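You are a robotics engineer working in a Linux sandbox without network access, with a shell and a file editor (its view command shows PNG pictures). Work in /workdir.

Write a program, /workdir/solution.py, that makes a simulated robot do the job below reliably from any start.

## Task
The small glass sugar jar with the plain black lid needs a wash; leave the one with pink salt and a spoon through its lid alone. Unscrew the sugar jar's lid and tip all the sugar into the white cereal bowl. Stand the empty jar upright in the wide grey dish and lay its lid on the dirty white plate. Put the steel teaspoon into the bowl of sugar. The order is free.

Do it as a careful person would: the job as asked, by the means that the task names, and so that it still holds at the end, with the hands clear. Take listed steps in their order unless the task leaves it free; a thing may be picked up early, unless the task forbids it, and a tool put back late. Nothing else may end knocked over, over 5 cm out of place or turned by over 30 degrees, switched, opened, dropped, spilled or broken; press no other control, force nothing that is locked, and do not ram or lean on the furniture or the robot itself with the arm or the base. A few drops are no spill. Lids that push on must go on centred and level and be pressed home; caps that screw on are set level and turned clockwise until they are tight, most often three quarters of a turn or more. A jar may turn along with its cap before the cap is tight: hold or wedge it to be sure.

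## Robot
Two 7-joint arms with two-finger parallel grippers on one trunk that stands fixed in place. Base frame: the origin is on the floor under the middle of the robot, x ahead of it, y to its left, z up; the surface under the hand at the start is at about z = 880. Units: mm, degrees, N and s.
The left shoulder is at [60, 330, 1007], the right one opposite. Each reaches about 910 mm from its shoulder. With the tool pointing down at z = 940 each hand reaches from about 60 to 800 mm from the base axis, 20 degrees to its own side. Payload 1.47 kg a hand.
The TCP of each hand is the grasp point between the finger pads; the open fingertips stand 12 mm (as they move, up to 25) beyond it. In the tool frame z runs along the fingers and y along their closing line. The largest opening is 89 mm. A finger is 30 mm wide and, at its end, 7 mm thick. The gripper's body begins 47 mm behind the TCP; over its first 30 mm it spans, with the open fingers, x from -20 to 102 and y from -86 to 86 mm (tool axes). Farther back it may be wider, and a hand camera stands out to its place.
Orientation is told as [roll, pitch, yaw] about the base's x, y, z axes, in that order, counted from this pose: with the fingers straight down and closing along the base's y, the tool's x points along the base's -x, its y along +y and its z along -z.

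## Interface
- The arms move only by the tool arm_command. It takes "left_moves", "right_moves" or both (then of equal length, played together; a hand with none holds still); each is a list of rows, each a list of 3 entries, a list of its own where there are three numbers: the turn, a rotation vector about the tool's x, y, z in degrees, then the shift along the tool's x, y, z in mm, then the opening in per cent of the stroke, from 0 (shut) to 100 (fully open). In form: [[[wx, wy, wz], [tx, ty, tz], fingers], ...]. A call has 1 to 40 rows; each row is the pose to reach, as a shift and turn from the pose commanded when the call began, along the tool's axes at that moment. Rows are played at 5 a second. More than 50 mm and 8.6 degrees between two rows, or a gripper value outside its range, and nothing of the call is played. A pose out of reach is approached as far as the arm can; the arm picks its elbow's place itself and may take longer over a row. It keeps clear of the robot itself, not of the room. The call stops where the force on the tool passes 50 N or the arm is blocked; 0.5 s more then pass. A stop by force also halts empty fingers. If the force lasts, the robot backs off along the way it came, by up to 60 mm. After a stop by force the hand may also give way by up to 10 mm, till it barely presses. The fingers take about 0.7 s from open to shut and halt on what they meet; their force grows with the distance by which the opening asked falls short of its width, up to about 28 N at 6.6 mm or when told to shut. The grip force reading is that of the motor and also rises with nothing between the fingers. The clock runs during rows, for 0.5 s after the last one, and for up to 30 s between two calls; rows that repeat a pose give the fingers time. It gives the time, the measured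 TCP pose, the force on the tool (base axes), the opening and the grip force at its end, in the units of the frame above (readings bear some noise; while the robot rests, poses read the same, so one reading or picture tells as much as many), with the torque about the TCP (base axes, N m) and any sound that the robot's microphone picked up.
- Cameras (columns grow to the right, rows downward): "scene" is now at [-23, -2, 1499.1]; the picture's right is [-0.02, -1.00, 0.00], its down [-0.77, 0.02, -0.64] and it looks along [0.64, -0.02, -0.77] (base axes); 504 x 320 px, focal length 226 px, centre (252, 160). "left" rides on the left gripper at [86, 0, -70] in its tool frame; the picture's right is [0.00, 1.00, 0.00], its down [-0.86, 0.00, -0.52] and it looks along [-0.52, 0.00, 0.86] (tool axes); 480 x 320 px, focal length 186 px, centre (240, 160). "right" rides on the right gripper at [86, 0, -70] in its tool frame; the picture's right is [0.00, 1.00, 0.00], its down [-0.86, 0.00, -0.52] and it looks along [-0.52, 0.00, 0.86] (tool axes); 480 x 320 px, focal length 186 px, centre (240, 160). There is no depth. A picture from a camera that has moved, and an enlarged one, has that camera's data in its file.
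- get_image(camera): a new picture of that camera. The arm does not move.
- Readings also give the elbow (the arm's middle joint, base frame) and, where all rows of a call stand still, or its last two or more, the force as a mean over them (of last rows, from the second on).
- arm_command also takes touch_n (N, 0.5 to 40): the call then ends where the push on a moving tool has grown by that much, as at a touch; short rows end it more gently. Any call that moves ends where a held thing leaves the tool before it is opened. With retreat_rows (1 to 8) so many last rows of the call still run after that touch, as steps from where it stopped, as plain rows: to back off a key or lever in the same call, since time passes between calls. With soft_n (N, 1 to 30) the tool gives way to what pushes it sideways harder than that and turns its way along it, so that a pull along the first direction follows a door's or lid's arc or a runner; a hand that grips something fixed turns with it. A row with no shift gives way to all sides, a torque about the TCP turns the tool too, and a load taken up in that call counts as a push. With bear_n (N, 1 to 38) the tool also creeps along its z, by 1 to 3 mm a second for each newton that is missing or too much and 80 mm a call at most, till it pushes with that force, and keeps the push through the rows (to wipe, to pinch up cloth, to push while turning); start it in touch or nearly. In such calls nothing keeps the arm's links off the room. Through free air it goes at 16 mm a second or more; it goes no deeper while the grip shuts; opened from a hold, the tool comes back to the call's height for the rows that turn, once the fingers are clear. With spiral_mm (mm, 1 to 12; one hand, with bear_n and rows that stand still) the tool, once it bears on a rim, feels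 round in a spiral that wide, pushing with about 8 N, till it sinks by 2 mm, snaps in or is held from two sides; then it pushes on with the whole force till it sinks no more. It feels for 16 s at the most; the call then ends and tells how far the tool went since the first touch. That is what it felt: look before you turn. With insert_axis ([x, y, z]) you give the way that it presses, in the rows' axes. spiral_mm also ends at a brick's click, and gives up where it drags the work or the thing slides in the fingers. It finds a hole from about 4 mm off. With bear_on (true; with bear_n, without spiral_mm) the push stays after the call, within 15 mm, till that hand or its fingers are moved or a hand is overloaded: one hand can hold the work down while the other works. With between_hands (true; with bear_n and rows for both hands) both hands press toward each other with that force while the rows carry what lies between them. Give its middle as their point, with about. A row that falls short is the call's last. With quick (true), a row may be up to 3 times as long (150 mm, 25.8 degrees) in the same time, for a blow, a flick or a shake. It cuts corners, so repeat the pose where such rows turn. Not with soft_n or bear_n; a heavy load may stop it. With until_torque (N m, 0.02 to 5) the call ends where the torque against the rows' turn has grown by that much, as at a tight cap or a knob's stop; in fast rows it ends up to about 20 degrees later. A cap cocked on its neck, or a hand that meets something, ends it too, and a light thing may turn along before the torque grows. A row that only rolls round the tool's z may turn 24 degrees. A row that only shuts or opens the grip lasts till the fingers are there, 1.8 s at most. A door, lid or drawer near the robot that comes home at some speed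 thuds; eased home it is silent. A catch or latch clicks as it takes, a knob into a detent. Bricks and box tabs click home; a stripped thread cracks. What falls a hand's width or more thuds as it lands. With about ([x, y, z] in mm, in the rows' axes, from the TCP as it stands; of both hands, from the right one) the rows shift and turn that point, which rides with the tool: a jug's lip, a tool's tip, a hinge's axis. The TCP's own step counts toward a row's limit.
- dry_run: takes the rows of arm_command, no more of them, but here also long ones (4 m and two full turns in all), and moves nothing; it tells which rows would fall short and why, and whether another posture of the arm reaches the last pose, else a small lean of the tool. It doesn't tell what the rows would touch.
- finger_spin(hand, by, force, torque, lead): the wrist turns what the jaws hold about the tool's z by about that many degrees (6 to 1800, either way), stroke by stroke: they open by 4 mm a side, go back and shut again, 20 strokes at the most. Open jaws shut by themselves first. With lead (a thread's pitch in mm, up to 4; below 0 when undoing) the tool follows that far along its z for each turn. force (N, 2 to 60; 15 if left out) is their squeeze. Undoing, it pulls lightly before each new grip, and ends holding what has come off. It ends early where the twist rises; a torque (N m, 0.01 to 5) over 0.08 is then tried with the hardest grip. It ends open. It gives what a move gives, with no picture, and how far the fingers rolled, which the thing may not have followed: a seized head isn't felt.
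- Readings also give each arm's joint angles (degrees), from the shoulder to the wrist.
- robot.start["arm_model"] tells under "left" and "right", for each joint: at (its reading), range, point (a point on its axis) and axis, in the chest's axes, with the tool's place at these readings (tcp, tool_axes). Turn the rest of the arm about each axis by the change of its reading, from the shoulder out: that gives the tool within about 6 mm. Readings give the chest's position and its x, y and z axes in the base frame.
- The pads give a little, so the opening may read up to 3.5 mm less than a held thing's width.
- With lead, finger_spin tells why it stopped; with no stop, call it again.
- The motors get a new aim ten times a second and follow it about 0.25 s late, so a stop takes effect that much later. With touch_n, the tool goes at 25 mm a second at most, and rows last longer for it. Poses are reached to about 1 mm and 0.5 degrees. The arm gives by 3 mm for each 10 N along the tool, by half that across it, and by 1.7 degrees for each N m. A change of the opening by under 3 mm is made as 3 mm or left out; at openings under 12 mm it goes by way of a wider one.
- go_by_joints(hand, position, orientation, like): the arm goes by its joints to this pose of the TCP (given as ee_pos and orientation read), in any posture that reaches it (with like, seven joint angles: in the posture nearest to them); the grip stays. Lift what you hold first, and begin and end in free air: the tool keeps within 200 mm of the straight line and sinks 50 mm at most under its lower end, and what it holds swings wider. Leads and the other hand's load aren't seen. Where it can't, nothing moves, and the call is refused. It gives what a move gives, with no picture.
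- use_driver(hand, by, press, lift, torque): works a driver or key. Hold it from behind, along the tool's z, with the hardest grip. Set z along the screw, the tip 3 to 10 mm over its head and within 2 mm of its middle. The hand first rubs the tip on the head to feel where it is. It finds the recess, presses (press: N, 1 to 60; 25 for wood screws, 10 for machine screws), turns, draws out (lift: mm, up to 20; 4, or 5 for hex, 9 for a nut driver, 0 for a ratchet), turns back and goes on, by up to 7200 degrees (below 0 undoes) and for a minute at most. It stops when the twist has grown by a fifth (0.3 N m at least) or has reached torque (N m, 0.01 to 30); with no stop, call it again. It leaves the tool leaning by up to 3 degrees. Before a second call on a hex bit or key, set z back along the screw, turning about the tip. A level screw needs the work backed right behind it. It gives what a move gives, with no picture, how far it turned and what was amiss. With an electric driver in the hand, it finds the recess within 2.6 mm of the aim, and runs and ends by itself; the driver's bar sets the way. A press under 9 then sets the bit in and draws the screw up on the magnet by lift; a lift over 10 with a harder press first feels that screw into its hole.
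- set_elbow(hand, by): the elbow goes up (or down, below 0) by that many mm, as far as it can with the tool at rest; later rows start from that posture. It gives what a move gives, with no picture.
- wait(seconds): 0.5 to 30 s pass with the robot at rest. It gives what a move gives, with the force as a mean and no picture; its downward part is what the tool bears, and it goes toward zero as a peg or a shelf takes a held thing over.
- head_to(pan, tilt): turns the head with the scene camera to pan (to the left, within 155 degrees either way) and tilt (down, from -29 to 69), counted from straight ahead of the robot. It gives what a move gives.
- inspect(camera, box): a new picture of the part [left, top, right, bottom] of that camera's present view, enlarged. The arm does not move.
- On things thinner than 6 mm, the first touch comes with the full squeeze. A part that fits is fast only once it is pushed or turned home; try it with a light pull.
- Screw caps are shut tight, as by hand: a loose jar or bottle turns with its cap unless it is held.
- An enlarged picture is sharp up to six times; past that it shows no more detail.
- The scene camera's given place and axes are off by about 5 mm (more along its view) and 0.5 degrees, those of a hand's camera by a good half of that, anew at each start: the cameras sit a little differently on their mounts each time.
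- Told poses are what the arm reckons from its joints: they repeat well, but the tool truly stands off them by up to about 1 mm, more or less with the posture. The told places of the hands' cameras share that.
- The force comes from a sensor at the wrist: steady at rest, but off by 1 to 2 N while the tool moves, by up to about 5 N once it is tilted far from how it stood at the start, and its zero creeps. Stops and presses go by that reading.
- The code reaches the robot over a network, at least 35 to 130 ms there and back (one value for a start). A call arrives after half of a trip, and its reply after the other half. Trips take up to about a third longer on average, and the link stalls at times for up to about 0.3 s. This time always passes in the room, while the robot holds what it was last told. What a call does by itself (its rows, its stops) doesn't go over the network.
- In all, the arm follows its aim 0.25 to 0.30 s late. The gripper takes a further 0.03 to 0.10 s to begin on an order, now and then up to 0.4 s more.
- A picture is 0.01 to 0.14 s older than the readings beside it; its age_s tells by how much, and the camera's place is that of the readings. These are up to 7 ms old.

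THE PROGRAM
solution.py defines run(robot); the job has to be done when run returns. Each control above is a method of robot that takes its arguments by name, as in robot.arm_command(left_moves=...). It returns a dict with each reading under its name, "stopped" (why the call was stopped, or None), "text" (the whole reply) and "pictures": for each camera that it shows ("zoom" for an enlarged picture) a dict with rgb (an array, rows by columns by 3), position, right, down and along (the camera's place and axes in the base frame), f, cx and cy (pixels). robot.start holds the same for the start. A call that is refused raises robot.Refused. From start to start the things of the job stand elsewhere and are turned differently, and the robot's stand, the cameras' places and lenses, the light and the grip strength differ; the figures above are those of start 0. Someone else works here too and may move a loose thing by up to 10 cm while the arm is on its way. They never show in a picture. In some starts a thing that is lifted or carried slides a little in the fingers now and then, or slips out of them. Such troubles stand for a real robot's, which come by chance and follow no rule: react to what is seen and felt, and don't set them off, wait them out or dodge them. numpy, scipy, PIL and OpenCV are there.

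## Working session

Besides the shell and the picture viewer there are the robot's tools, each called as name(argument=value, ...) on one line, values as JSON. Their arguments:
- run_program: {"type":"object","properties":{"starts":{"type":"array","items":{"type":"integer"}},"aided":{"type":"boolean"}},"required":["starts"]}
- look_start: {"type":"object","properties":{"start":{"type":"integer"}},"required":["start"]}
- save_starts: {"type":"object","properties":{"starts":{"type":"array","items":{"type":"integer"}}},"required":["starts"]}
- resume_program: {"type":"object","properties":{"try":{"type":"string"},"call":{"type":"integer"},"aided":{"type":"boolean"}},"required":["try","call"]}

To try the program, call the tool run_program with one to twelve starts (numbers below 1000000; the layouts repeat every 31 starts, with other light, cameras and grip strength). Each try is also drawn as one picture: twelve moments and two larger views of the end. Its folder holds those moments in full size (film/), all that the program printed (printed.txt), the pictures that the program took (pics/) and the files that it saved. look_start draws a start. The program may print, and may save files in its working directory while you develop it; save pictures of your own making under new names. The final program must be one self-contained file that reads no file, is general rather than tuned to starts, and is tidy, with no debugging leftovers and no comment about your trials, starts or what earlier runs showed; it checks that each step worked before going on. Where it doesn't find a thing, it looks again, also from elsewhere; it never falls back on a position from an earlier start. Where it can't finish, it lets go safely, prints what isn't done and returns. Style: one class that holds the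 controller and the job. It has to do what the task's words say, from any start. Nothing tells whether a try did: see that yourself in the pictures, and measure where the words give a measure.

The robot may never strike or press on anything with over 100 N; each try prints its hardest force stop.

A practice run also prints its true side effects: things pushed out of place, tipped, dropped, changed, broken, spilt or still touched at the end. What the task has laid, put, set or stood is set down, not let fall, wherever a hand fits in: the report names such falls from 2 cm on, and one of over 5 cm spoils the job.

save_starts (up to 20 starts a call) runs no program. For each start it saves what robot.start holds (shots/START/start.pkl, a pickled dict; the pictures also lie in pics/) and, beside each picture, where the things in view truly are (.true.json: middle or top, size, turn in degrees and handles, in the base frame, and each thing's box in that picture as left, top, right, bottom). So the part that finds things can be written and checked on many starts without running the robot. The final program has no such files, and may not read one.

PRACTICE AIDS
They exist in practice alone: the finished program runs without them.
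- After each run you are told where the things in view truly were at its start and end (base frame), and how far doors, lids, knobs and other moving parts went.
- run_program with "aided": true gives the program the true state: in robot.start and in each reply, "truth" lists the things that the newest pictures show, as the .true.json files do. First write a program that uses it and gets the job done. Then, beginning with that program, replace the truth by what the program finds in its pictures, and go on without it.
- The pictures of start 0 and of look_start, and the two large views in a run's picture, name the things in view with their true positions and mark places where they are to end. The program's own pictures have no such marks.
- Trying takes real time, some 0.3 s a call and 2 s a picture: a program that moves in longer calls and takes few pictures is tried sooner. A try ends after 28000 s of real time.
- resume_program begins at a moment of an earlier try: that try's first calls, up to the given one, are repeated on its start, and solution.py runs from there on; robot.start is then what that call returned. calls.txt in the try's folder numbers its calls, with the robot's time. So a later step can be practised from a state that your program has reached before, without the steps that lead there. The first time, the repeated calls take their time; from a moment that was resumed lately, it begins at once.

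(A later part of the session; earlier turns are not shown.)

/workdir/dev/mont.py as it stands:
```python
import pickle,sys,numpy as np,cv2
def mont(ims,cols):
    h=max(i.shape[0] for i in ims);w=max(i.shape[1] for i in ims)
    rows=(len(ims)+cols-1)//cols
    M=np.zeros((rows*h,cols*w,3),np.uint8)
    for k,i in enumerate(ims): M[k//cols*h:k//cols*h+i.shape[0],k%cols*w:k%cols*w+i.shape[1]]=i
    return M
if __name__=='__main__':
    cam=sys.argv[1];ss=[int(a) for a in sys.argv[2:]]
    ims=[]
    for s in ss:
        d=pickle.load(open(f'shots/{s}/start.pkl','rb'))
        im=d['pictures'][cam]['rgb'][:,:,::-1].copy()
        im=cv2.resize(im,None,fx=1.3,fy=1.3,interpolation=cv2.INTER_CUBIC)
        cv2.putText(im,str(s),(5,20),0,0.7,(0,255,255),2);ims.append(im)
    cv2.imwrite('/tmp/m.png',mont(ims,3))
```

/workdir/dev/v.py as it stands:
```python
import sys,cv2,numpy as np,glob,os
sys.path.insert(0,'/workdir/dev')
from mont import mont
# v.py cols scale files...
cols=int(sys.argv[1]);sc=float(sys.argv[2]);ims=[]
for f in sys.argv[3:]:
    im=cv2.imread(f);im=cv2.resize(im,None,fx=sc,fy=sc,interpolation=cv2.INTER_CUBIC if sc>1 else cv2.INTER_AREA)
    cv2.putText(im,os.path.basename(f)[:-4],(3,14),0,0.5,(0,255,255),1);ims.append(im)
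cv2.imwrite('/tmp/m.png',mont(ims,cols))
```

View /tmp/m.png

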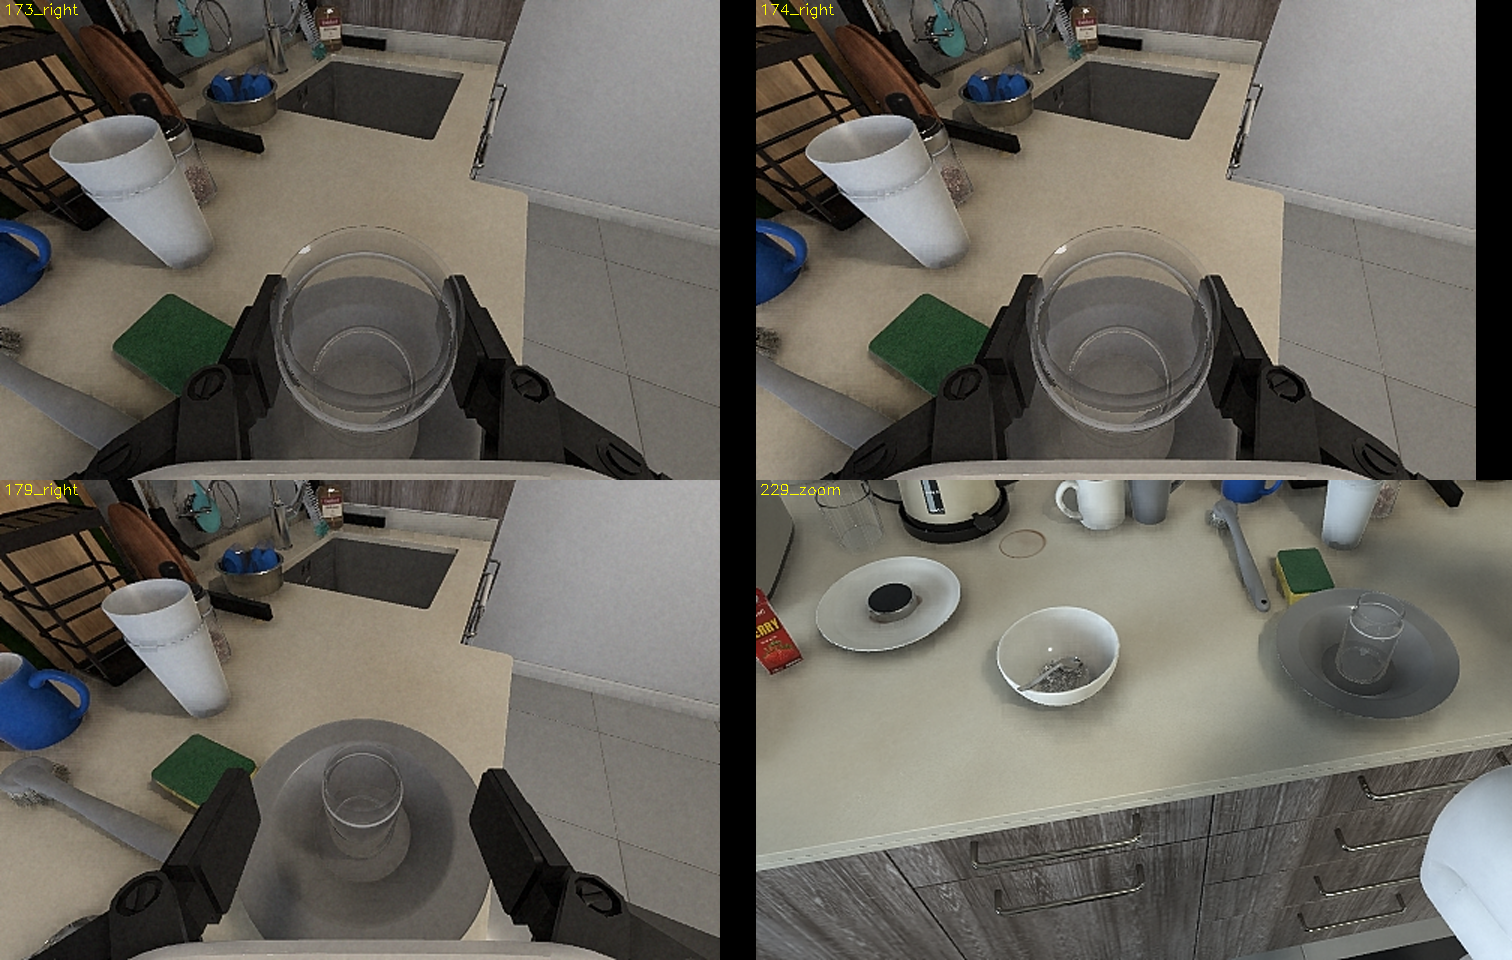

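run_program(starts=[204,205,206,207,208,209,210,212,213,214,215,216])

```text
start 204: the program ran to its end; ended at 261 s after 178 calls; force stops 0; side effects: none; picture: runs/047_start204/film.png
truly, at the start (base frame, mm): sugar jar middle [345.0, -175.0, 932.0], turned 97.0 degrees; cereal bowl middle [591.0, 53.0, 914.0], turned 97.0 degrees; pasta bowl middle [408.0, -529.0, 902.0], turned -95.0 degrees; sugar jar lid middle [345.0, -175.0, 981.0], turned 97.0 degrees; lunch plate middle [655.0, 250.0, 890.0], turned -90.0 degrees; teaspoon middle [570.0, -152.0, 887.0], turned 120.0 degrees
truly, at the end (base frame, mm): sugar jar middle [412.0, -527.0, 939.0], turned 74.0 degrees; cereal bowl middle [591.0, 53.0, 914.0], turned 97.0 degrees; pasta bowl middle [408.0, -529.0, 902.0], turned -95.0 degrees; sugar jar lid middle [656.0, 250.0, 896.0], turned 160.0 degrees; lunch plate middle [655.0, 250.0, 890.0], turned -90.0 degrees; teaspoon middle [618.0, 48.0, 928.0], turned 166.0 degrees; lid middle [580.0, 388.0, 996.0], turned -60.0 degrees
truly, parts that move: tea drawer slides from 0 (shut) to 420 (open) mm: 0 at the start, 0 to 0 on the way, 0 at the end; cutlery drawer slides from 0 (shut) to 420 (open) mm: 0 at the start, 0 to 0 on the way, 0 at the end; toaster browning dial turns from 0 (shut) to 250 (open) degrees: 100 at the start, 100 to 100 on the way, 100 at the end; toaster lever slides from 0 (shut) to 76 (open) mm: -0 at the start, -0 to -0 on the way, -0 at the end; kettle switch turns from 0 (shut) to 14 (open) degrees: 0 at the start, 0 to 0 on the way, 0 at the end; kettle lid turns from 0 (shut) to 82 (open) degrees: -0 at the start, -0 to -0 on the way, -0 at the end; toaster cancel button slides from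 0 (shut) to 2 (open) mm: -0 at the start, -0 to -0 on the way, -0 at the end; utensil drawer slides from 0 (shut) to 420 (open) mm: 0 at the start, 0 to 0 on the way, 0 at the end

start 205: the program ran to its end; ended at 271 s after 186 calls; force stops 0; side effects: none; picture: runs/047_start205/film.png
truly, at the start (base frame, mm): sugar jar middle [449.0, -82.0, 932.0], turned 164.0 degrees; cereal bowl middle [598.0, -105.0, 914.0], turned -175.0 degrees; pasta bowl middle [505.0, -658.0, 902.0], turned -151.0 degrees; sugar jar lid middle [449.0, -82.0, 981.0], turned 164.0 degrees; lunch plate middle [747.0, 172.0, 890.0], turned 173.0 degrees; teaspoon middle [783.0, -65.0, 887.0], turned -22.0 degrees
truly, at the end (base frame, mm): sugar jar middle [512.0, -659.0, 939.0], turned 108.0 degrees; cereal bowl middle [598.0, -105.0, 914.0], turned -175.0 degrees; pasta bowl middle [505.0, -658.0, 902.0], turned -151.0 degrees; sugar jar lid middle [740.0, 176.0, 896.0], turned 24.0 degrees; lunch plate middle [747.0, 172.0, 890.0], turned 173.0 degrees; teaspoon middle [591.0, -80.0, 926.0], turned -73.0 degrees
truly, parts that move: tea drawer slides from 0 (shut) to 420 (open) mm: 0 at the start, 0 to 0 on the way, 0 at the end; kettle switch turns from 0 (shut) to 14 (open) degrees: 0 at the start, 0 to 0 on the way, 0 at the end; kettle lid turns from 0 (shut) to 82 (open) degrees: -0 at the start, -0 to -0 on the way, -0 at the end; toaster browning dial turns from 0 (shut) to 250 (open) degrees: 100 at the start, 100 to 100 on the way, 100 at the end; toaster lever slides from 0 (shut) to 76 (open) mm: -0 at the start, -0 to -0 on the way, -0 at the end; cutlery drawer slides from 0 (shut) to 420 (open) mm: 0 at the start, 0 to 0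 on the way, 0 at the end; utensil drawer slides from 0 (shut) to 420 (open) mm: 0 at the start, 0 to 0 on the way, 0 at the end; spray bottle trigger turns from 0 (shut) to 20 (open) degrees: -0 at the start, -0 to -0 on the way, -0 at the end

start 206: the program ran to its end; ended at 298 s after 203 calls; force stops 0; side effects: none; picture: runs/047_start206/film.png
truly, at the start (base frame, mm): sugar jar middle [287.0, -113.0, 932.0], turned 101.0 degrees; cereal bowl middle [347.0, 71.0, 914.0], turned 146.0 degrees; pasta bowl middle [340.0, -383.0, 902.0], turned 1.0 degrees; sugar jar lid middle [287.0, -113.0, 981.0], turned 101.0 degrees; lunch plate middle [605.0, 300.0, 890.0], turned -90.0 degrees; teaspoon middle [557.0, -125.0, 887.0], turned 149.0 degrees; lid middle [530.0, 438.0, 996.0], turned -60.0 degrees
truly, at the end (base frame, mm): sugar jar middle [341.0, -382.0, 939.0], turned 36.0 degrees; cereal bowl middle [347.0, 71.0, 914.0], turned 146.0 degrees; pasta bowl middle [340.0, -383.0, 902.0], turned 1.0 degrees; sugar jar lid middle [610.0, 305.0, 896.0], turned -85.0 degrees; lunch plate middle [605.0, 300.0, 890.0], turned -90.0 degrees; teaspoon middle [326.0, 81.0, 928.0], turned -19.0 degrees; lid middle [530.0, 438.0, 996.0], turned -60.0 degrees; steel pot clip middle [705.0, -588.0, 1259.0], turned -90.0 degrees; frother plunger middle [705.0, -614.0, 1232.0], turned -90.0 degrees; cutlery caddy middle [717.0, -618.0, 1212.0], turned -90.0 degrees; plastic spoon middle [741.0, -604.0, 1234.0], turned 10.0 degrees; juice box middle [530.0, 438.0, 939.0], turned -60.0 degrees
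truly, parts that move: kettle lid turns from 0 (shut) to 82 (open) degrees: -0 at the start, -0 to -0 on the way, -0 at the end; kettle switch turns from 0 (shut) to 14 (open) degrees: 0 at the start, 0 to 0 on the way, 0 at the end; toaster browning dial turns from 0 (shut) to 250 (open) degrees: 100 at the start, 100 to 100 on the way, 100 at the end; toaster lever slides from 0 (shut) to 76 (open) mm: -0 at the start, -0 to -0 on the way, -0 at the end; cutlery drawer slides from 0 (shut) to 420 (open) mm: 0 at the start, 0 to 0 on the way, 0 at the end; tea drawer slides from 0 (shut) to 420 (open) mm: 0 at the start, 0 to 0 on the way, 0 at the end; utensil drawer slides from 0 (shut) to 420 (open) mm: 0 at the start, 0 to 0 on the way, 0 at the end; spray bottle trigger turns from 0 (shut) to 20 (open) degrees: -0 at the start, -0 to -0 on the way, -0 at the end

start 207: the program ran to its end; ended at 271 s after 188 calls; force stops 0; side effects: none; picture: runs/047_start207/film.png
truly, at the start (base frame, mm): sugar jar middle [365.0, -28.0, 932.0], turned -121.0 degrees; cereal bowl middle [594.0, 112.0, 914.0], turned -68.0 degrees; pasta bowl middle [424.0, -508.0, 902.0], turned 53.0 degrees; sugar jar lid middle [365.0, -28.0, 981.0], turned -121.0 degrees; lunch plate middle [614.0, 343.0, 890.0], turned 91.0 degrees; teaspoon middle [680.0, -72.0, 887.0], turned 46.0 degrees; sponge middle [600.0, -255.0, 896.0]
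truly, at the end (base frame, mm): sugar jar middle [428.0, -500.0, 939.0], turned -170.0 degrees; cereal bowl middle [594.0, 112.0, 914.0], turned -68.0 degrees; pasta bowl middle [424.0, -508.0, 902.0], turned 53.0 degrees; sugar jar lid middle [610.0, 340.0, 896.0], turned -41.0 degrees; lunch plate middle [614.0, 343.0, 890.0], turned 91.0 degrees; teaspoon middle [605.0, 138.0, 927.0], turned -107.0 degrees; lid middle [580.0, 488.0, 996.0], turned -60.0 degrees; steel pot clip middle [755.0, -537.0, 1259.0], turned -90.0 degrees; frother plunger middle [755.0, -564.0, 1232.0], turned -90.0 degrees
truly, parts that move: tea drawer slides from 0 (shut) to 420 (open) mm: 0 at the start, 0 to 0 on the way, 0 at the end; cutlery drawer slides from 0 (shut) to 420 (open) mm: 0 at the start, 0 to 0 on the way, 0 at the end; kettle lid turns from 0 (shut) to 82 (open) degrees: -0 at the start, -0 to -0 on the way, -0 at the end; kettle switch turns from 0 (shut) to 14 (open) degrees: 0 at the start, 0 to 0 on the way, 0 at the end; toaster browning dial turns from 0 (shut) to 250 (open) degrees: 100 at the start, 100 to 100 on the way, 100 at the end; spray bottle trigger turns from 0 (shut) to 20 (open) degrees: -0 at the start, -0 to -0 on the way, -0 at the end; utensil drawer slides from 0 (shut) to 420 (open) mm: 0 at the start, 0 to 0 on the way, 0 at the end

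start 208: the program ran to its end; ended at 281 s after 190 calls; force stops 0; side effects: none; picture: runs/047_start208/film.png
truly, at the start (base frame, mm): sugar jar middle [404.0, -132.0, 932.0], turned 47.0 degrees; cereal bowl middle [523.0, 38.0, 914.0], turned -98.0 degrees; pasta bowl middle [454.0, -454.0, 902.0], turned -101.0 degrees; sugar jar lid middle [404.0, -132.0, 981.0], turned 47.0 degrees; lunch plate middle [705.0, 250.0, 890.0], turned -90.0 degrees; teaspoon middle [675.0, -102.0, 887.0], turned -69.0 degrees
truly, at the end (base frame, mm): sugar jar middle [453.0, -444.0, 939.0], turned -30.0 degrees; cereal bowl middle [523.0, 38.0, 914.0], turned -98.0 degrees; pasta bowl middle [454.0, -454.0, 902.0], turned -101.0 degrees; sugar jar lid middle [703.0, 250.0, 896.0], turned -83.0 degrees; lunch plate middle [705.0, 250.0, 890.0], turned -90.0 degrees; teaspoon middle [542.0, 54.0, 927.0], turned -150.0 degrees; lid middle [630.0, 388.0, 996.0], turned -60.0 degrees
truly, parts that move: tea drawer slides from 0 (shut) to 420 (open) mm: 0 at the start, 0 to 0 on the way, 0 at the end; cutlery drawer slides from 0 (shut) to 420 (open) mm: 0 at the start, 0 to 0 on the way, 0 at the end; kettle switch turns from 0 (shut) to 14 (open) degrees: 0 at the start, 0 to 0 on the way, 0 at the end; toaster browning dial turns from 0 (shut) to 250 (open) degrees: 100 at the start, 100 to 100 on the way, 100 at the end; kettle lid turns from 0 (shut) to 82 (open) degrees: -0 at the start, -0 to -0 on the way, -0 at the end; toaster lever slides from 0 (shut) to 76 (open) mm: -0 at the start, -0 to -0 on the way, -0 at the end; utensil drawer slides from 0 (shut) to 420 (open) mm: 0 at the start, 0 to 0 on the way, 0 at the end;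 spray bottle trigger turns from 0 (shut) to 20 (open) degrees: -0 at the start, -0 to -0 on the way, -0 at the end

start 209: the program ran to its end; ended at 280 s after 188 calls; force stops 0; side effects: none; picture: runs/047_start209/film.png
truly, at the start (base frame, mm): sugar jar middle [466.0, -67.0, 932.0], turned -91.0 degrees; cereal bowl middle [509.0, 173.0, 914.0], turned -166.0 degrees; pasta bowl middle [489.0, -420.0, 902.0], turned 170.0 degrees; sugar jar lid middle [466.0, -67.0, 981.0], turned -91.0 degrees; lunch plate middle [755.0, 250.0, 890.0], turned -90.0 degrees; teaspoon middle [721.0, -80.0, 887.0], turned 95.0 degrees
truly, at the end (base frame, mm): sugar jar middle [488.0, -423.0, 939.0], turned -173.0 degrees; cereal bowl middle [509.0, 173.0, 914.0], turned -166.0 degrees; pasta bowl middle [489.0, -420.0, 902.0], turned 170.0 degrees; sugar jar lid middle [760.0, 253.0, 896.0], turned 130.0 degrees; lunch plate middle [755.0, 250.0, 890.0], turned -90.0 degrees; teaspoon middle [504.0, 198.0, 926.0], turned -70.0 degrees
truly, parts that move: tea drawer slides from 0 (shut) to 420 (open) mm: 0 at the start, 0 to 0 on the way, 0 at the end; kettle switch turns from 0 (shut) to 14 (open) degrees: 0 at the start, 0 to 0 on the way, 0 at the end; kettle lid turns from 0 (shut) to 82 (open) degrees: -0 at the start, -0 to -0 on the way, -0 at the end; toaster lever slides from 0 (shut) to 76 (open) mm: -0 at the start, -0 to -0 on the way, -0 at the end; toaster browning dial turns from 0 (shut) to 250 (open) degrees: 100 at the start, 100 to 100 on the way, 100 at the end; cutlery drawer slides from 0 (shut) to 420 (open) mm: 0 at the start, 0 to 0 on the way, 0 at the end; utensil drawer slides from 0 (shut) to 420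 (open) mm: 0 at the start, 0 to 0 on the way, 0 at the end; spray bottle trigger turns from 0 (shut) to 20 (open) degrees: -0 at the start, -0 to -0 on the way, -0 at the end

start 210: the program ran to its end; ended at 353 s after 249 calls; force stops 0; side effects: none; picture: runs/047_start210/film.png
truly, at the start (base frame, mm): sugar jar middle [558.0, -133.0, 932.0], turned 55.0 degrees; cereal bowl middle [405.0, -78.0, 914.0], turned 87.0 degrees; pasta bowl middle [398.0, -549.0, 902.0], turned 72.0 degrees; sugar jar lid middle [558.0, -133.0, 981.0], turned 55.0 degrees; lunch plate middle [605.0, 250.0, 890.0], turned -90.0 degrees; teaspoon middle [580.0, -222.0, 887.0], turned 2.0 degrees; lid middle [530.0, 388.0, 996.0], turned -60.0 degrees
truly, at the end (base frame, mm): sugar jar middle [397.0, -550.0, 939.0], turned 62.0 degrees; cereal bowl middle [405.0, -78.0, 914.0], turned 87.0 degrees; pasta bowl middle [398.0, -549.0, 902.0], turned 72.0 degrees; sugar jar lid middle [602.0, 249.0, 896.0], turned -59.0 degrees; lunch plate middle [605.0, 250.0, 890.0], turned -90.0 degrees; teaspoon middle [389.0, -55.0, 927.0], turned -54.0 degrees; lid middle [530.0, 388.0, 996.0], turned -60.0 degrees; steel pot clip middle [705.0, -638.0, 1259.0], turned -90.0 degrees; frother plunger middle [705.0, -664.0, 1232.0], turned -90.0 degrees; juice box middle [530.0, 388.0, 939.0], turned -60.0 degrees
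truly, parts that move: toaster browning dial turns from 0 (shut) to 250 (open) degrees: 100 at the start, 100 to 100 on the way, 100 at the end; kettle lid turns from 0 (shut) to 82 (open) degrees: -0 at the start, -0 to -0 on the way, -0 at the end; kettle switch turns from 0 (shut) to 14 (open) degrees: 0 at the start, 0 to 0 on the way, 0 at the end; tea drawer slides from 0 (shut) to 420 (open) mm: 0 at the start, 0 to 0 on the way, 0 at the end; spray bottle trigger turns from 0 (shut) to 20 (open) degrees: -0 at the start, -0 to -0 on the way, -0 at the end; cutlery drawer slides from 0 (shut) to 420 (open) mm: 0 at the start, 0 to 0 on the way, 0 at the end; utensil drawer slides from 0 (shut) to 420 (open) mm: 0 at the start, 0 to 0 on the way, 0 at the end
Trouble: the spoon slipped out of the right hand.

start 212: the program ran to its end; ended at 421 s after 297 calls; force stops 0; side effects: none; picture: runs/047_start212/film.png
truly, at the start (base frame, mm): sugar jar middle [303.0, -10.0, 932.0], turned 152.0 degrees; cereal bowl middle [511.0, 95.0, 914.0], turned -71.0 degrees; pasta bowl middle [435.0, -436.0, 902.0], turned 80.0 degrees; sugar jar lid middle [303.0, -10.0, 981.0], turned 152.0 degrees; lunch plate middle [512.0, 318.0, 890.0], turned -90.0 degrees; teaspoon middle [635.0, -53.0, 887.0], turned 1.0 degrees; lid middle [530.0, 488.0, 996.0], turned -60.0 degrees
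truly, at the end (base frame, mm): sugar jar middle [438.0, -436.0, 939.0], turned 170.0 degrees; cereal bowl middle [511.0, 95.0, 914.0], turned -71.0 degrees; pasta bowl middle [435.0, -436.0, 902.0], turned 80.0 degrees; sugar jar lid middle [513.0, 318.0, 896.0], turned -9.0 degrees; lunch plate middle [512.0, 318.0, 890.0], turned -90.0 degrees; teaspoon middle [513.0, 122.0, 929.0], turned -76.0 degrees; steel pot clip middle [705.0, -538.0, 1259.0], turned -90.0 degrees; frother plunger middle [705.0, -564.0, 1232.0], turned -90.0 degrees; lid middle [530.0, 488.0, 996.0], turned -60.0 degrees; cutlery caddy middle [717.0, -568.0, 1212.0], turned -90.0 degrees; juice box middle [530.0, 488.0, 939.0], turned -60.0 degrees
truly, parts that move: kettle lid turns from 0 (shut) to 82 (open) degrees: -0 at the start, -0 to -0 on the way, -0 at the end; kettle switch turns from 0 (shut) to 14 (open) degrees: 0 at the start, 0 to 0 on the way, 0 at the end; tea drawer slides from 0 (shut) to 420 (open) mm: 0 at the start, 0 to 0 on the way, 0 at the end; cutlery drawer slides from 0 (shut) to 420 (open) mm: 0 at the start, 0 to 0 on the way, 0 at the end; toaster browning dial turns from 0 (shut) to 250 (open) degrees: 100 at the start, 100 to 100 on the way, 100 at the end; utensil drawer slides from 0 (shut) to 420 (open) mm: 0 at the start, 0 to 0 on the way, 0 at the end; spray bottle trigger turns from 0 (shut) to 20 (open) degrees: -0 at the start, -0 to -0 on the way, -0 at the end
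Trouble: the jar slipped out of the right hand.
Trouble: the spoon was moved.
Trouble: the spoon slipped out of the right hand.

start 213: the program ran to its end; ended at 312 s after 215 calls; force stops 0; side effects: none; picture: runs/047_start213/film.png
truly, at the start (base frame, mm): sugar jar middle [505.0, 329.0, 932.0], turned -43.0 degrees; cereal bowl middle [242.0, 537.0, 914.0], turned 136.0 degrees; pasta bowl middle [832.0, 38.0, 902.0], turned 97.0 degrees; sugar jar lid middle [505.0, 329.0, 981.0], turned -43.0 degrees; lunch plate middle [357.0, 781.0, 890.0], turned -45.0 degrees; teaspoon middle [667.0, 507.0, 887.0], turned -33.0 degrees
truly, at the end (base frame, mm): sugar jar middle [834.0, 36.0, 939.0], turned -26.0 degrees; cereal bowl middle [242.0, 537.0, 914.0], turned 136.0 degrees; pasta bowl middle [832.0, 38.0, 902.0], turned 97.0 degrees; sugar jar lid middle [355.0, 778.0, 896.0], turned 78.0 degrees; lunch plate middle [357.0, 781.0, 890.0], turned -45.0 degrees; teaspoon middle [216.0, 520.0, 928.0], turned 18.0 degrees
truly, parts that move: kettle lid turns from 0 (shut) to 82 (open) degrees: -0 at the start, -0 to -0 on the way, -0 at the end; tea drawer slides from 0 (shut) to 420 (open) mm: 0 at the start, 0 to 0 on the way, 0 at the end; cutlery drawer slides from 0 (shut) to 420 (open) mm: 0 at the start, 0 to 0 on the way, 0 at the end; utensil drawer slides from 0 (shut) to 420 (open) mm: 0 at the start, 0 to 0 on the way, 0 at the end; kettle switch turns from 0 (shut) to 14 (open) degrees: 0 at the start, 0 to 0 on the way, 0 at the end; toaster browning dial turns from 0 (shut) to 250 (open) degrees: 100 at the start, 100 to 100 on the way, 100 at the end; toaster lever slides from 0 (shut) to 76 (open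) mm: -0 at the start, -0 to -0 on the way, -0 at the end; spray bottle trigger turns from 0 (shut) to 20 (open) degrees: -0 at the start, -0 to -0 on the way, -0 at the end
Trouble: the left hand missed the spoon.

start 214: the program ran to its end; ended at 271 s after 181 calls; force stops 0; side effects: none; picture: runs/047_start214/film.png
truly, at the start (base frame, mm): sugar jar middle [456.0, -65.0, 932.0], turned -118.0 degrees; cereal bowl middle [744.0, 6.0, 914.0], turned -85.0 degrees; pasta bowl middle [479.0, -403.0, 902.0], turned -88.0 degrees; sugar jar lid middle [456.0, -65.0, 981.0], turned -118.0 degrees; lunch plate middle [752.0, 221.0, 890.0], turned 170.0 degrees; teaspoon middle [705.0, -216.0, 887.0], turned 4.0 degrees
truly, at the end (base frame, mm): sugar jar middle [483.0, -394.0, 939.0], turned -168.0 degrees; cereal bowl middle [744.0, 6.0, 914.0], turned -85.0 degrees; pasta bowl middle [479.0, -403.0, 902.0], turned -88.0 degrees; sugar jar lid middle [758.0, 226.0, 896.0], turned 21.0 degrees; lunch plate middle [752.0, 221.0, 890.0], turned 171.0 degrees; teaspoon middle [773.0, -6.0, 928.0], turned 162.0 degrees
truly, parts that move: tea drawer slides from 0 (shut) to 420 (open) mm: 0 at the start, 0 to 0 on the way, 0 at the end; kettle switch turns from 0 (shut) to 14 (open) degrees: 0 at the start, 0 to 0 on the way, 0 at the end; kettle lid turns from 0 (shut) to 82 (open) degrees: -0 at the start, -0 to -0 on the way, -0 at the end; toaster browning dial turns from 0 (shut) to 250 (open) degrees: 100 at the start, 100 to 100 on the way, 100 at the end; toaster lever slides from 0 (shut) to 76 (open) mm: -0 at the start, -0 to -0 on the way, -0 at the end; spray bottle trigger turns from 0 (shut) to 20 (open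) degrees: -0 at the start, -0 to -0 on the way, -0 at the end; cutlery drawer slides from 0 (shut) to 420 (open) mm: 0 at the start, 0 to 0 on the way, 0 at the end; utensil drawer slides from 0 (shut) to 420 (open) mm: 0 at the start, 0 to 0 on the way, 0 at the end

start 215: the program ran to its end; ended at 312 s after 211 calls; force stops 0; side effects: none; picture: runs/047_start215/film.png
truly, at the start (base frame, mm): sugar jar middle [449.0, -300.0, 932.0], turned 104.0 degrees; cereal bowl middle [467.0, 63.0, 914.0], turned -10.0 degrees; pasta bowl middle [491.0, -533.0, 902.0], turned 105.0 degrees; sugar jar lid middle [449.0, -300.0, 981.0], turned 104.0 degrees; lunch plate middle [685.0, 197.0, 890.0], turned -174.0 degrees; teaspoon middle [661.0, -111.0, 887.0], turned 153.0 degrees
truly, at the end (base frame, mm): sugar jar middle [487.0, -531.0, 939.0], turned 47.0 degrees; cereal bowl middle [467.0, 63.0, 914.0], turned -10.0 degrees; pasta bowl middle [491.0, -533.0, 902.0], turned 105.0 degrees; sugar jar lid middle [680.0, 199.0, 896.0], turned 90.0 degrees; lunch plate middle [685.0, 197.0, 890.0], turned -174.0 degrees; teaspoon middle [490.0, 72.0, 927.0], turned -160.0 degrees; lid middle [630.0, 438.0, 996.0], turned -60.0 degrees
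truly, parts that move: kettle lid turns from 0 (shut) to 82 (open) degrees: -0 at the start, -0 to -0 on the way, -0 at the end; kettle switch turns from 0 (shut) to 14 (open) degrees: 0 at the start, 0 to 0 on the way, 0 at the end; cutlery drawer slides from 0 (shut) to 420 (open) mm: 0 at the start, 0 to 0 on the way, 0 at the end; utensil drawer slides from 0 (shut) to 420 (open) mm: 0 at the start, 0 to 0 on the way, 0 at the end; tea drawer slides from 0 (shut) to 420 (open) mm: 0 at the start, 0 to 0 on the way, 0 at the end; toaster browning dial turns from 0 (shut) to 250 (open) degrees: 100 at the start, 100 to 100 on the way, 100 at the end; spray bottle trigger turns from 0 (shut) to 20 (open) degrees: -0 at the start, -0 to -0 on the way, -0 at the end

start 216: the program ran to its end; ended at 307 s after 204 calls; force stops 0; side effects: none; picture: runs/047_start216/film.png
truly, at the start (base frame, mm): sugar jar middle [322.0, -111.0, 932.0], turned 157.0 degrees; cereal bowl middle [315.0, 64.0, 914.0], turned 173.0 degrees; pasta bowl middle [324.0, -385.0, 902.0], turned -93.0 degrees; sugar jar lid middle [322.0, -111.0, 981.0], turned 157.0 degrees; lunch plate middle [568.0, 179.0, 890.0], turned 1.0 degrees; teaspoon middle [614.0, -227.0, 887.0], turned 25.0 degrees; lid middle [530.0, 338.0, 996.0], turned -60.0 degrees; sponge middle [550.0, -405.0, 896.0]
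truly, at the end (base frame, mm): sugar jar middle [328.0, -382.0, 939.0], turned -132.0 degrees; cereal bowl middle [315.0, 64.0, 914.0], turned 173.0 degrees; pasta bowl middle [324.0, -385.0, 902.0], turned -93.0 degrees; sugar jar lid middle [567.0, 183.0, 896.0], turned -18.0 degrees; lunch plate middle [568.0, 179.0, 890.0], turned 1.0 degrees; teaspoon middle [301.0, 84.0, 927.0], turned -53.0 degrees; lid middle [530.0, 338.0, 996.0], turned -60.0 degrees; juice box middle [530.0, 338.0, 939.0], turned -60.0 degrees
truly, parts that move: toaster browning dial turns from 0 (shut) to 250 (open) degrees: 100 at the start, 100 to 100 on the way, 100 at the end; toaster lever slides from 0 (shut) to 76 (open) mm: -0 at the start, -0 to -0 on the way, -0 at the end; kettle switch turns from 0 (shut) to 14 (open) degrees: 0 at the start, 0 to 0 on the way, 0 at the end; kettle lid turns from 0 (shut) to 82 (open) degrees: -0 at the start, -0 to -0 on the way, -0 at the end; tea drawer slides from 0 (shut) to 420 (open) mm: 0 at the start, 0 to 0 on the way, 0 at the end; spray bottle trigger turns from 0 (shut) to 20 (open) degrees: -0 at the start, -0 to -0 on the way, -0 at the end; cutlery drawer slides from 0 (shut) to 420 (open) mm: 0 at the start, 0 to 0 on the way, 0 at the end; utensil drawer slides from 0 (shut) to 420 (open) mm: 0 at the start, 0 to 0 on the way, 0 at the end
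```

```bash
cd /workdir; python dev/ends.py 047 '{"204":[[591,53],[412,-527]],"205":[[598,-105],[512,-659]],"206":[[347,71],[341,-382]],"207":[[594,112],[428,-500]],"208":[[523,38],[453,-444]],"209":[[509,173],[488,-423]],"210":[[405,-78],[397,-550]],"212":[[511,95],[438,-436]],"213":[[242,537],[834,36]],"214":[[744,6],[483,-394]],"215":[[467,63],[487,-531]],"216":[[315,64],[328,-382]]}'
```

```text
(no output)
```

View /tmp/ends.png

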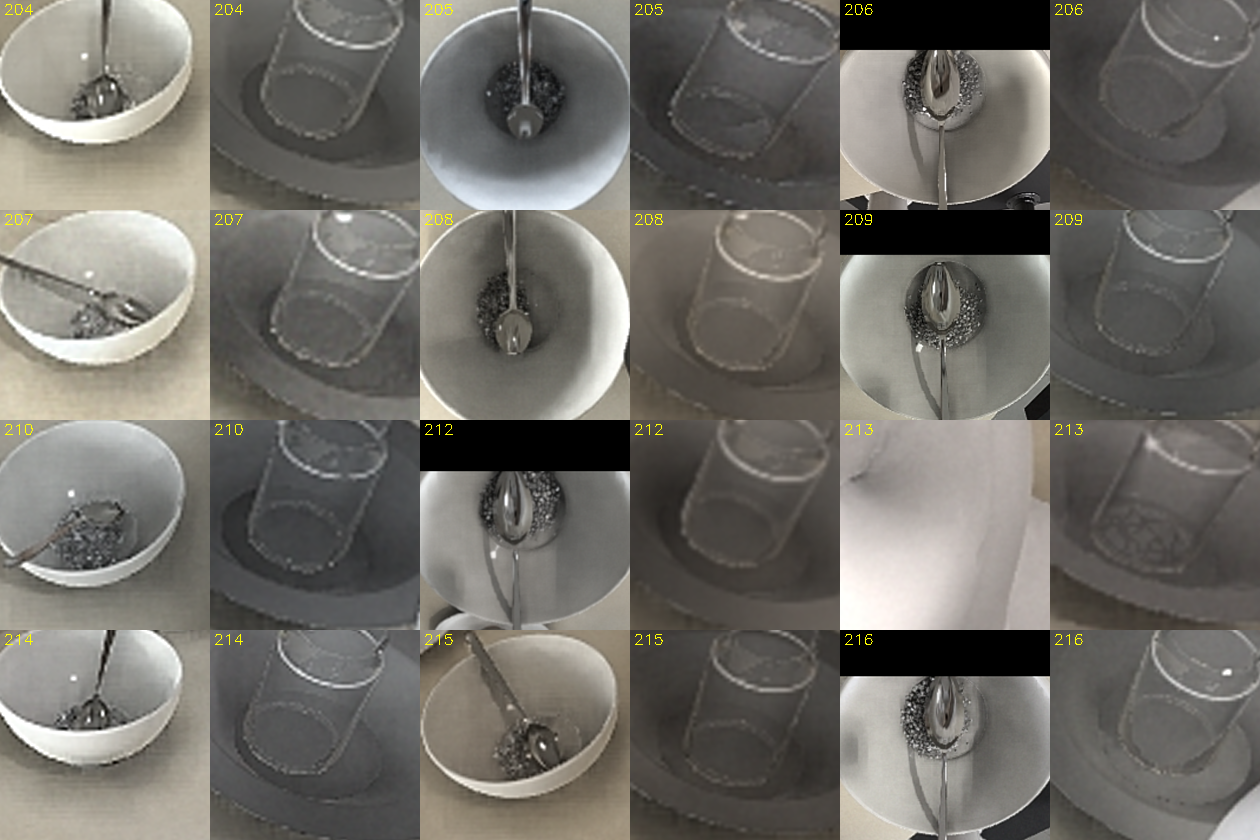

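```bash
cd /workdir && ls runs/047_start213/pics | grep png | tail -42 | tr '\n' ' '; cat runs/047_start213/calls.txt | tail -75 | cut -c1-110 | head -60
```

```text
095_left.png 096_right.png 102_left.png 121_scene.png 122_left.png 123_right.png 125_left.png 127_left.png 129_left.png 138_scene.png 139_left.png 140_right.png 142_scene.png 143_left.png 144_right.png 153_scene.png 154_left.png 155_right.png 156_left.png 161_left.png 169_scene.png 170_zoom.png 171_left.png 172_right.png 179_left.png 182_left.png 184_left.png 201_scene.png 202_zoom.png 203_left.png 204_right.png 211_left.png 214_left.png 216_left.png 225_scene.png 226_left.png 227_right.png 233_left.png 242_scene.png 243_zoom.png 244_left.png 245_right.png 141 206.0 s go_by_joints
142 208.3 s go_by_joints
143 209.9 s arm_command
144 210.9 s head_to
145 211.0 s get_image
146 211.1 s inspect
147 211.2 s get_image
148 211.3 s get_image
149 230.2 s go_by_joints
150 231.6 s go_by_joints
151 233.1 s go_by_joints
152 233.1 s dry_run
153 234.7 s arm_command
154 234.8 s get_image
155 236.5 s arm_command
156 237.5 s arm_command
157 237.6 s get_image
158 239.2 s arm_command
159 239.3 s get_image
160 240.8 s arm_command
161 242.7 s arm_command
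162 243.5 s arm_command
163 244.7 s arm_command
164 245.9 s arm_command
165 247.2 s arm_command
166 248.7 s arm_command
167 249.5 s arm_command
168 252.3 s go_by_joints
169 253.6 s go_by_joints
170 255.5 s go_by_joints
171 256.8 s go_by_joints
172 258.0 s arm_command
173 259.1 s head_to
174 259.1 s get_image
175 259.2 s inspect
176 259.4 s get_image
177 259.5 s get_image
178 270.3 s go_by_joints
179 272.4 s go_by_joints
180 273.8 s go_by_joints
181 273.9 s dry_run
182 274.6 s arm_command
183 274.7 s get_image
184 276.7 s arm_command
185 278.5 s arm_command
186 278.6 s get_image
187 280.2 s arm_command
188 280.3 s get_image
189 281.7 s arm_command
190 283.6 s arm_command
191 284.6 s arm_command
192 285.6 s arm_command
193 286.6 s arm_command
194 288.3 s dry_run
195 293.1 s arm_command
196 293.2 s get_image
197 293.2 s get_image
198 293.4 s get_image
199 295.1 s arm_command
200 296.7 s arm_command
```

View /workdir/runs/047_start213/film.png

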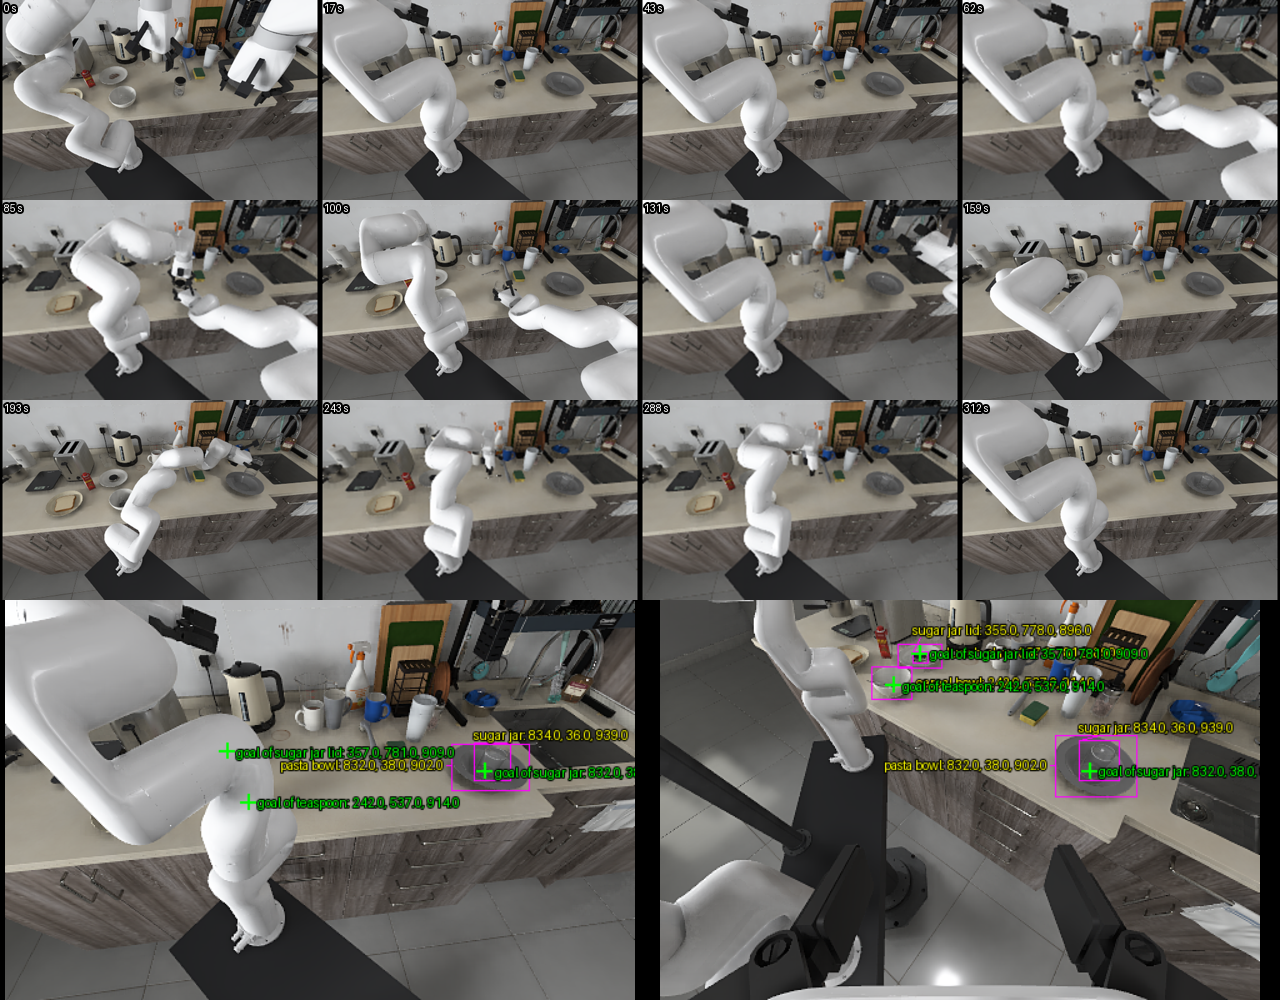

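```bash
cd /workdir && p=runs/047_start213/pics; python dev/v.py 2 1.3 $p/156_left.png $p/161_left.png $p/233_left.png $p/184_left.png
```

```text
(no output)
```

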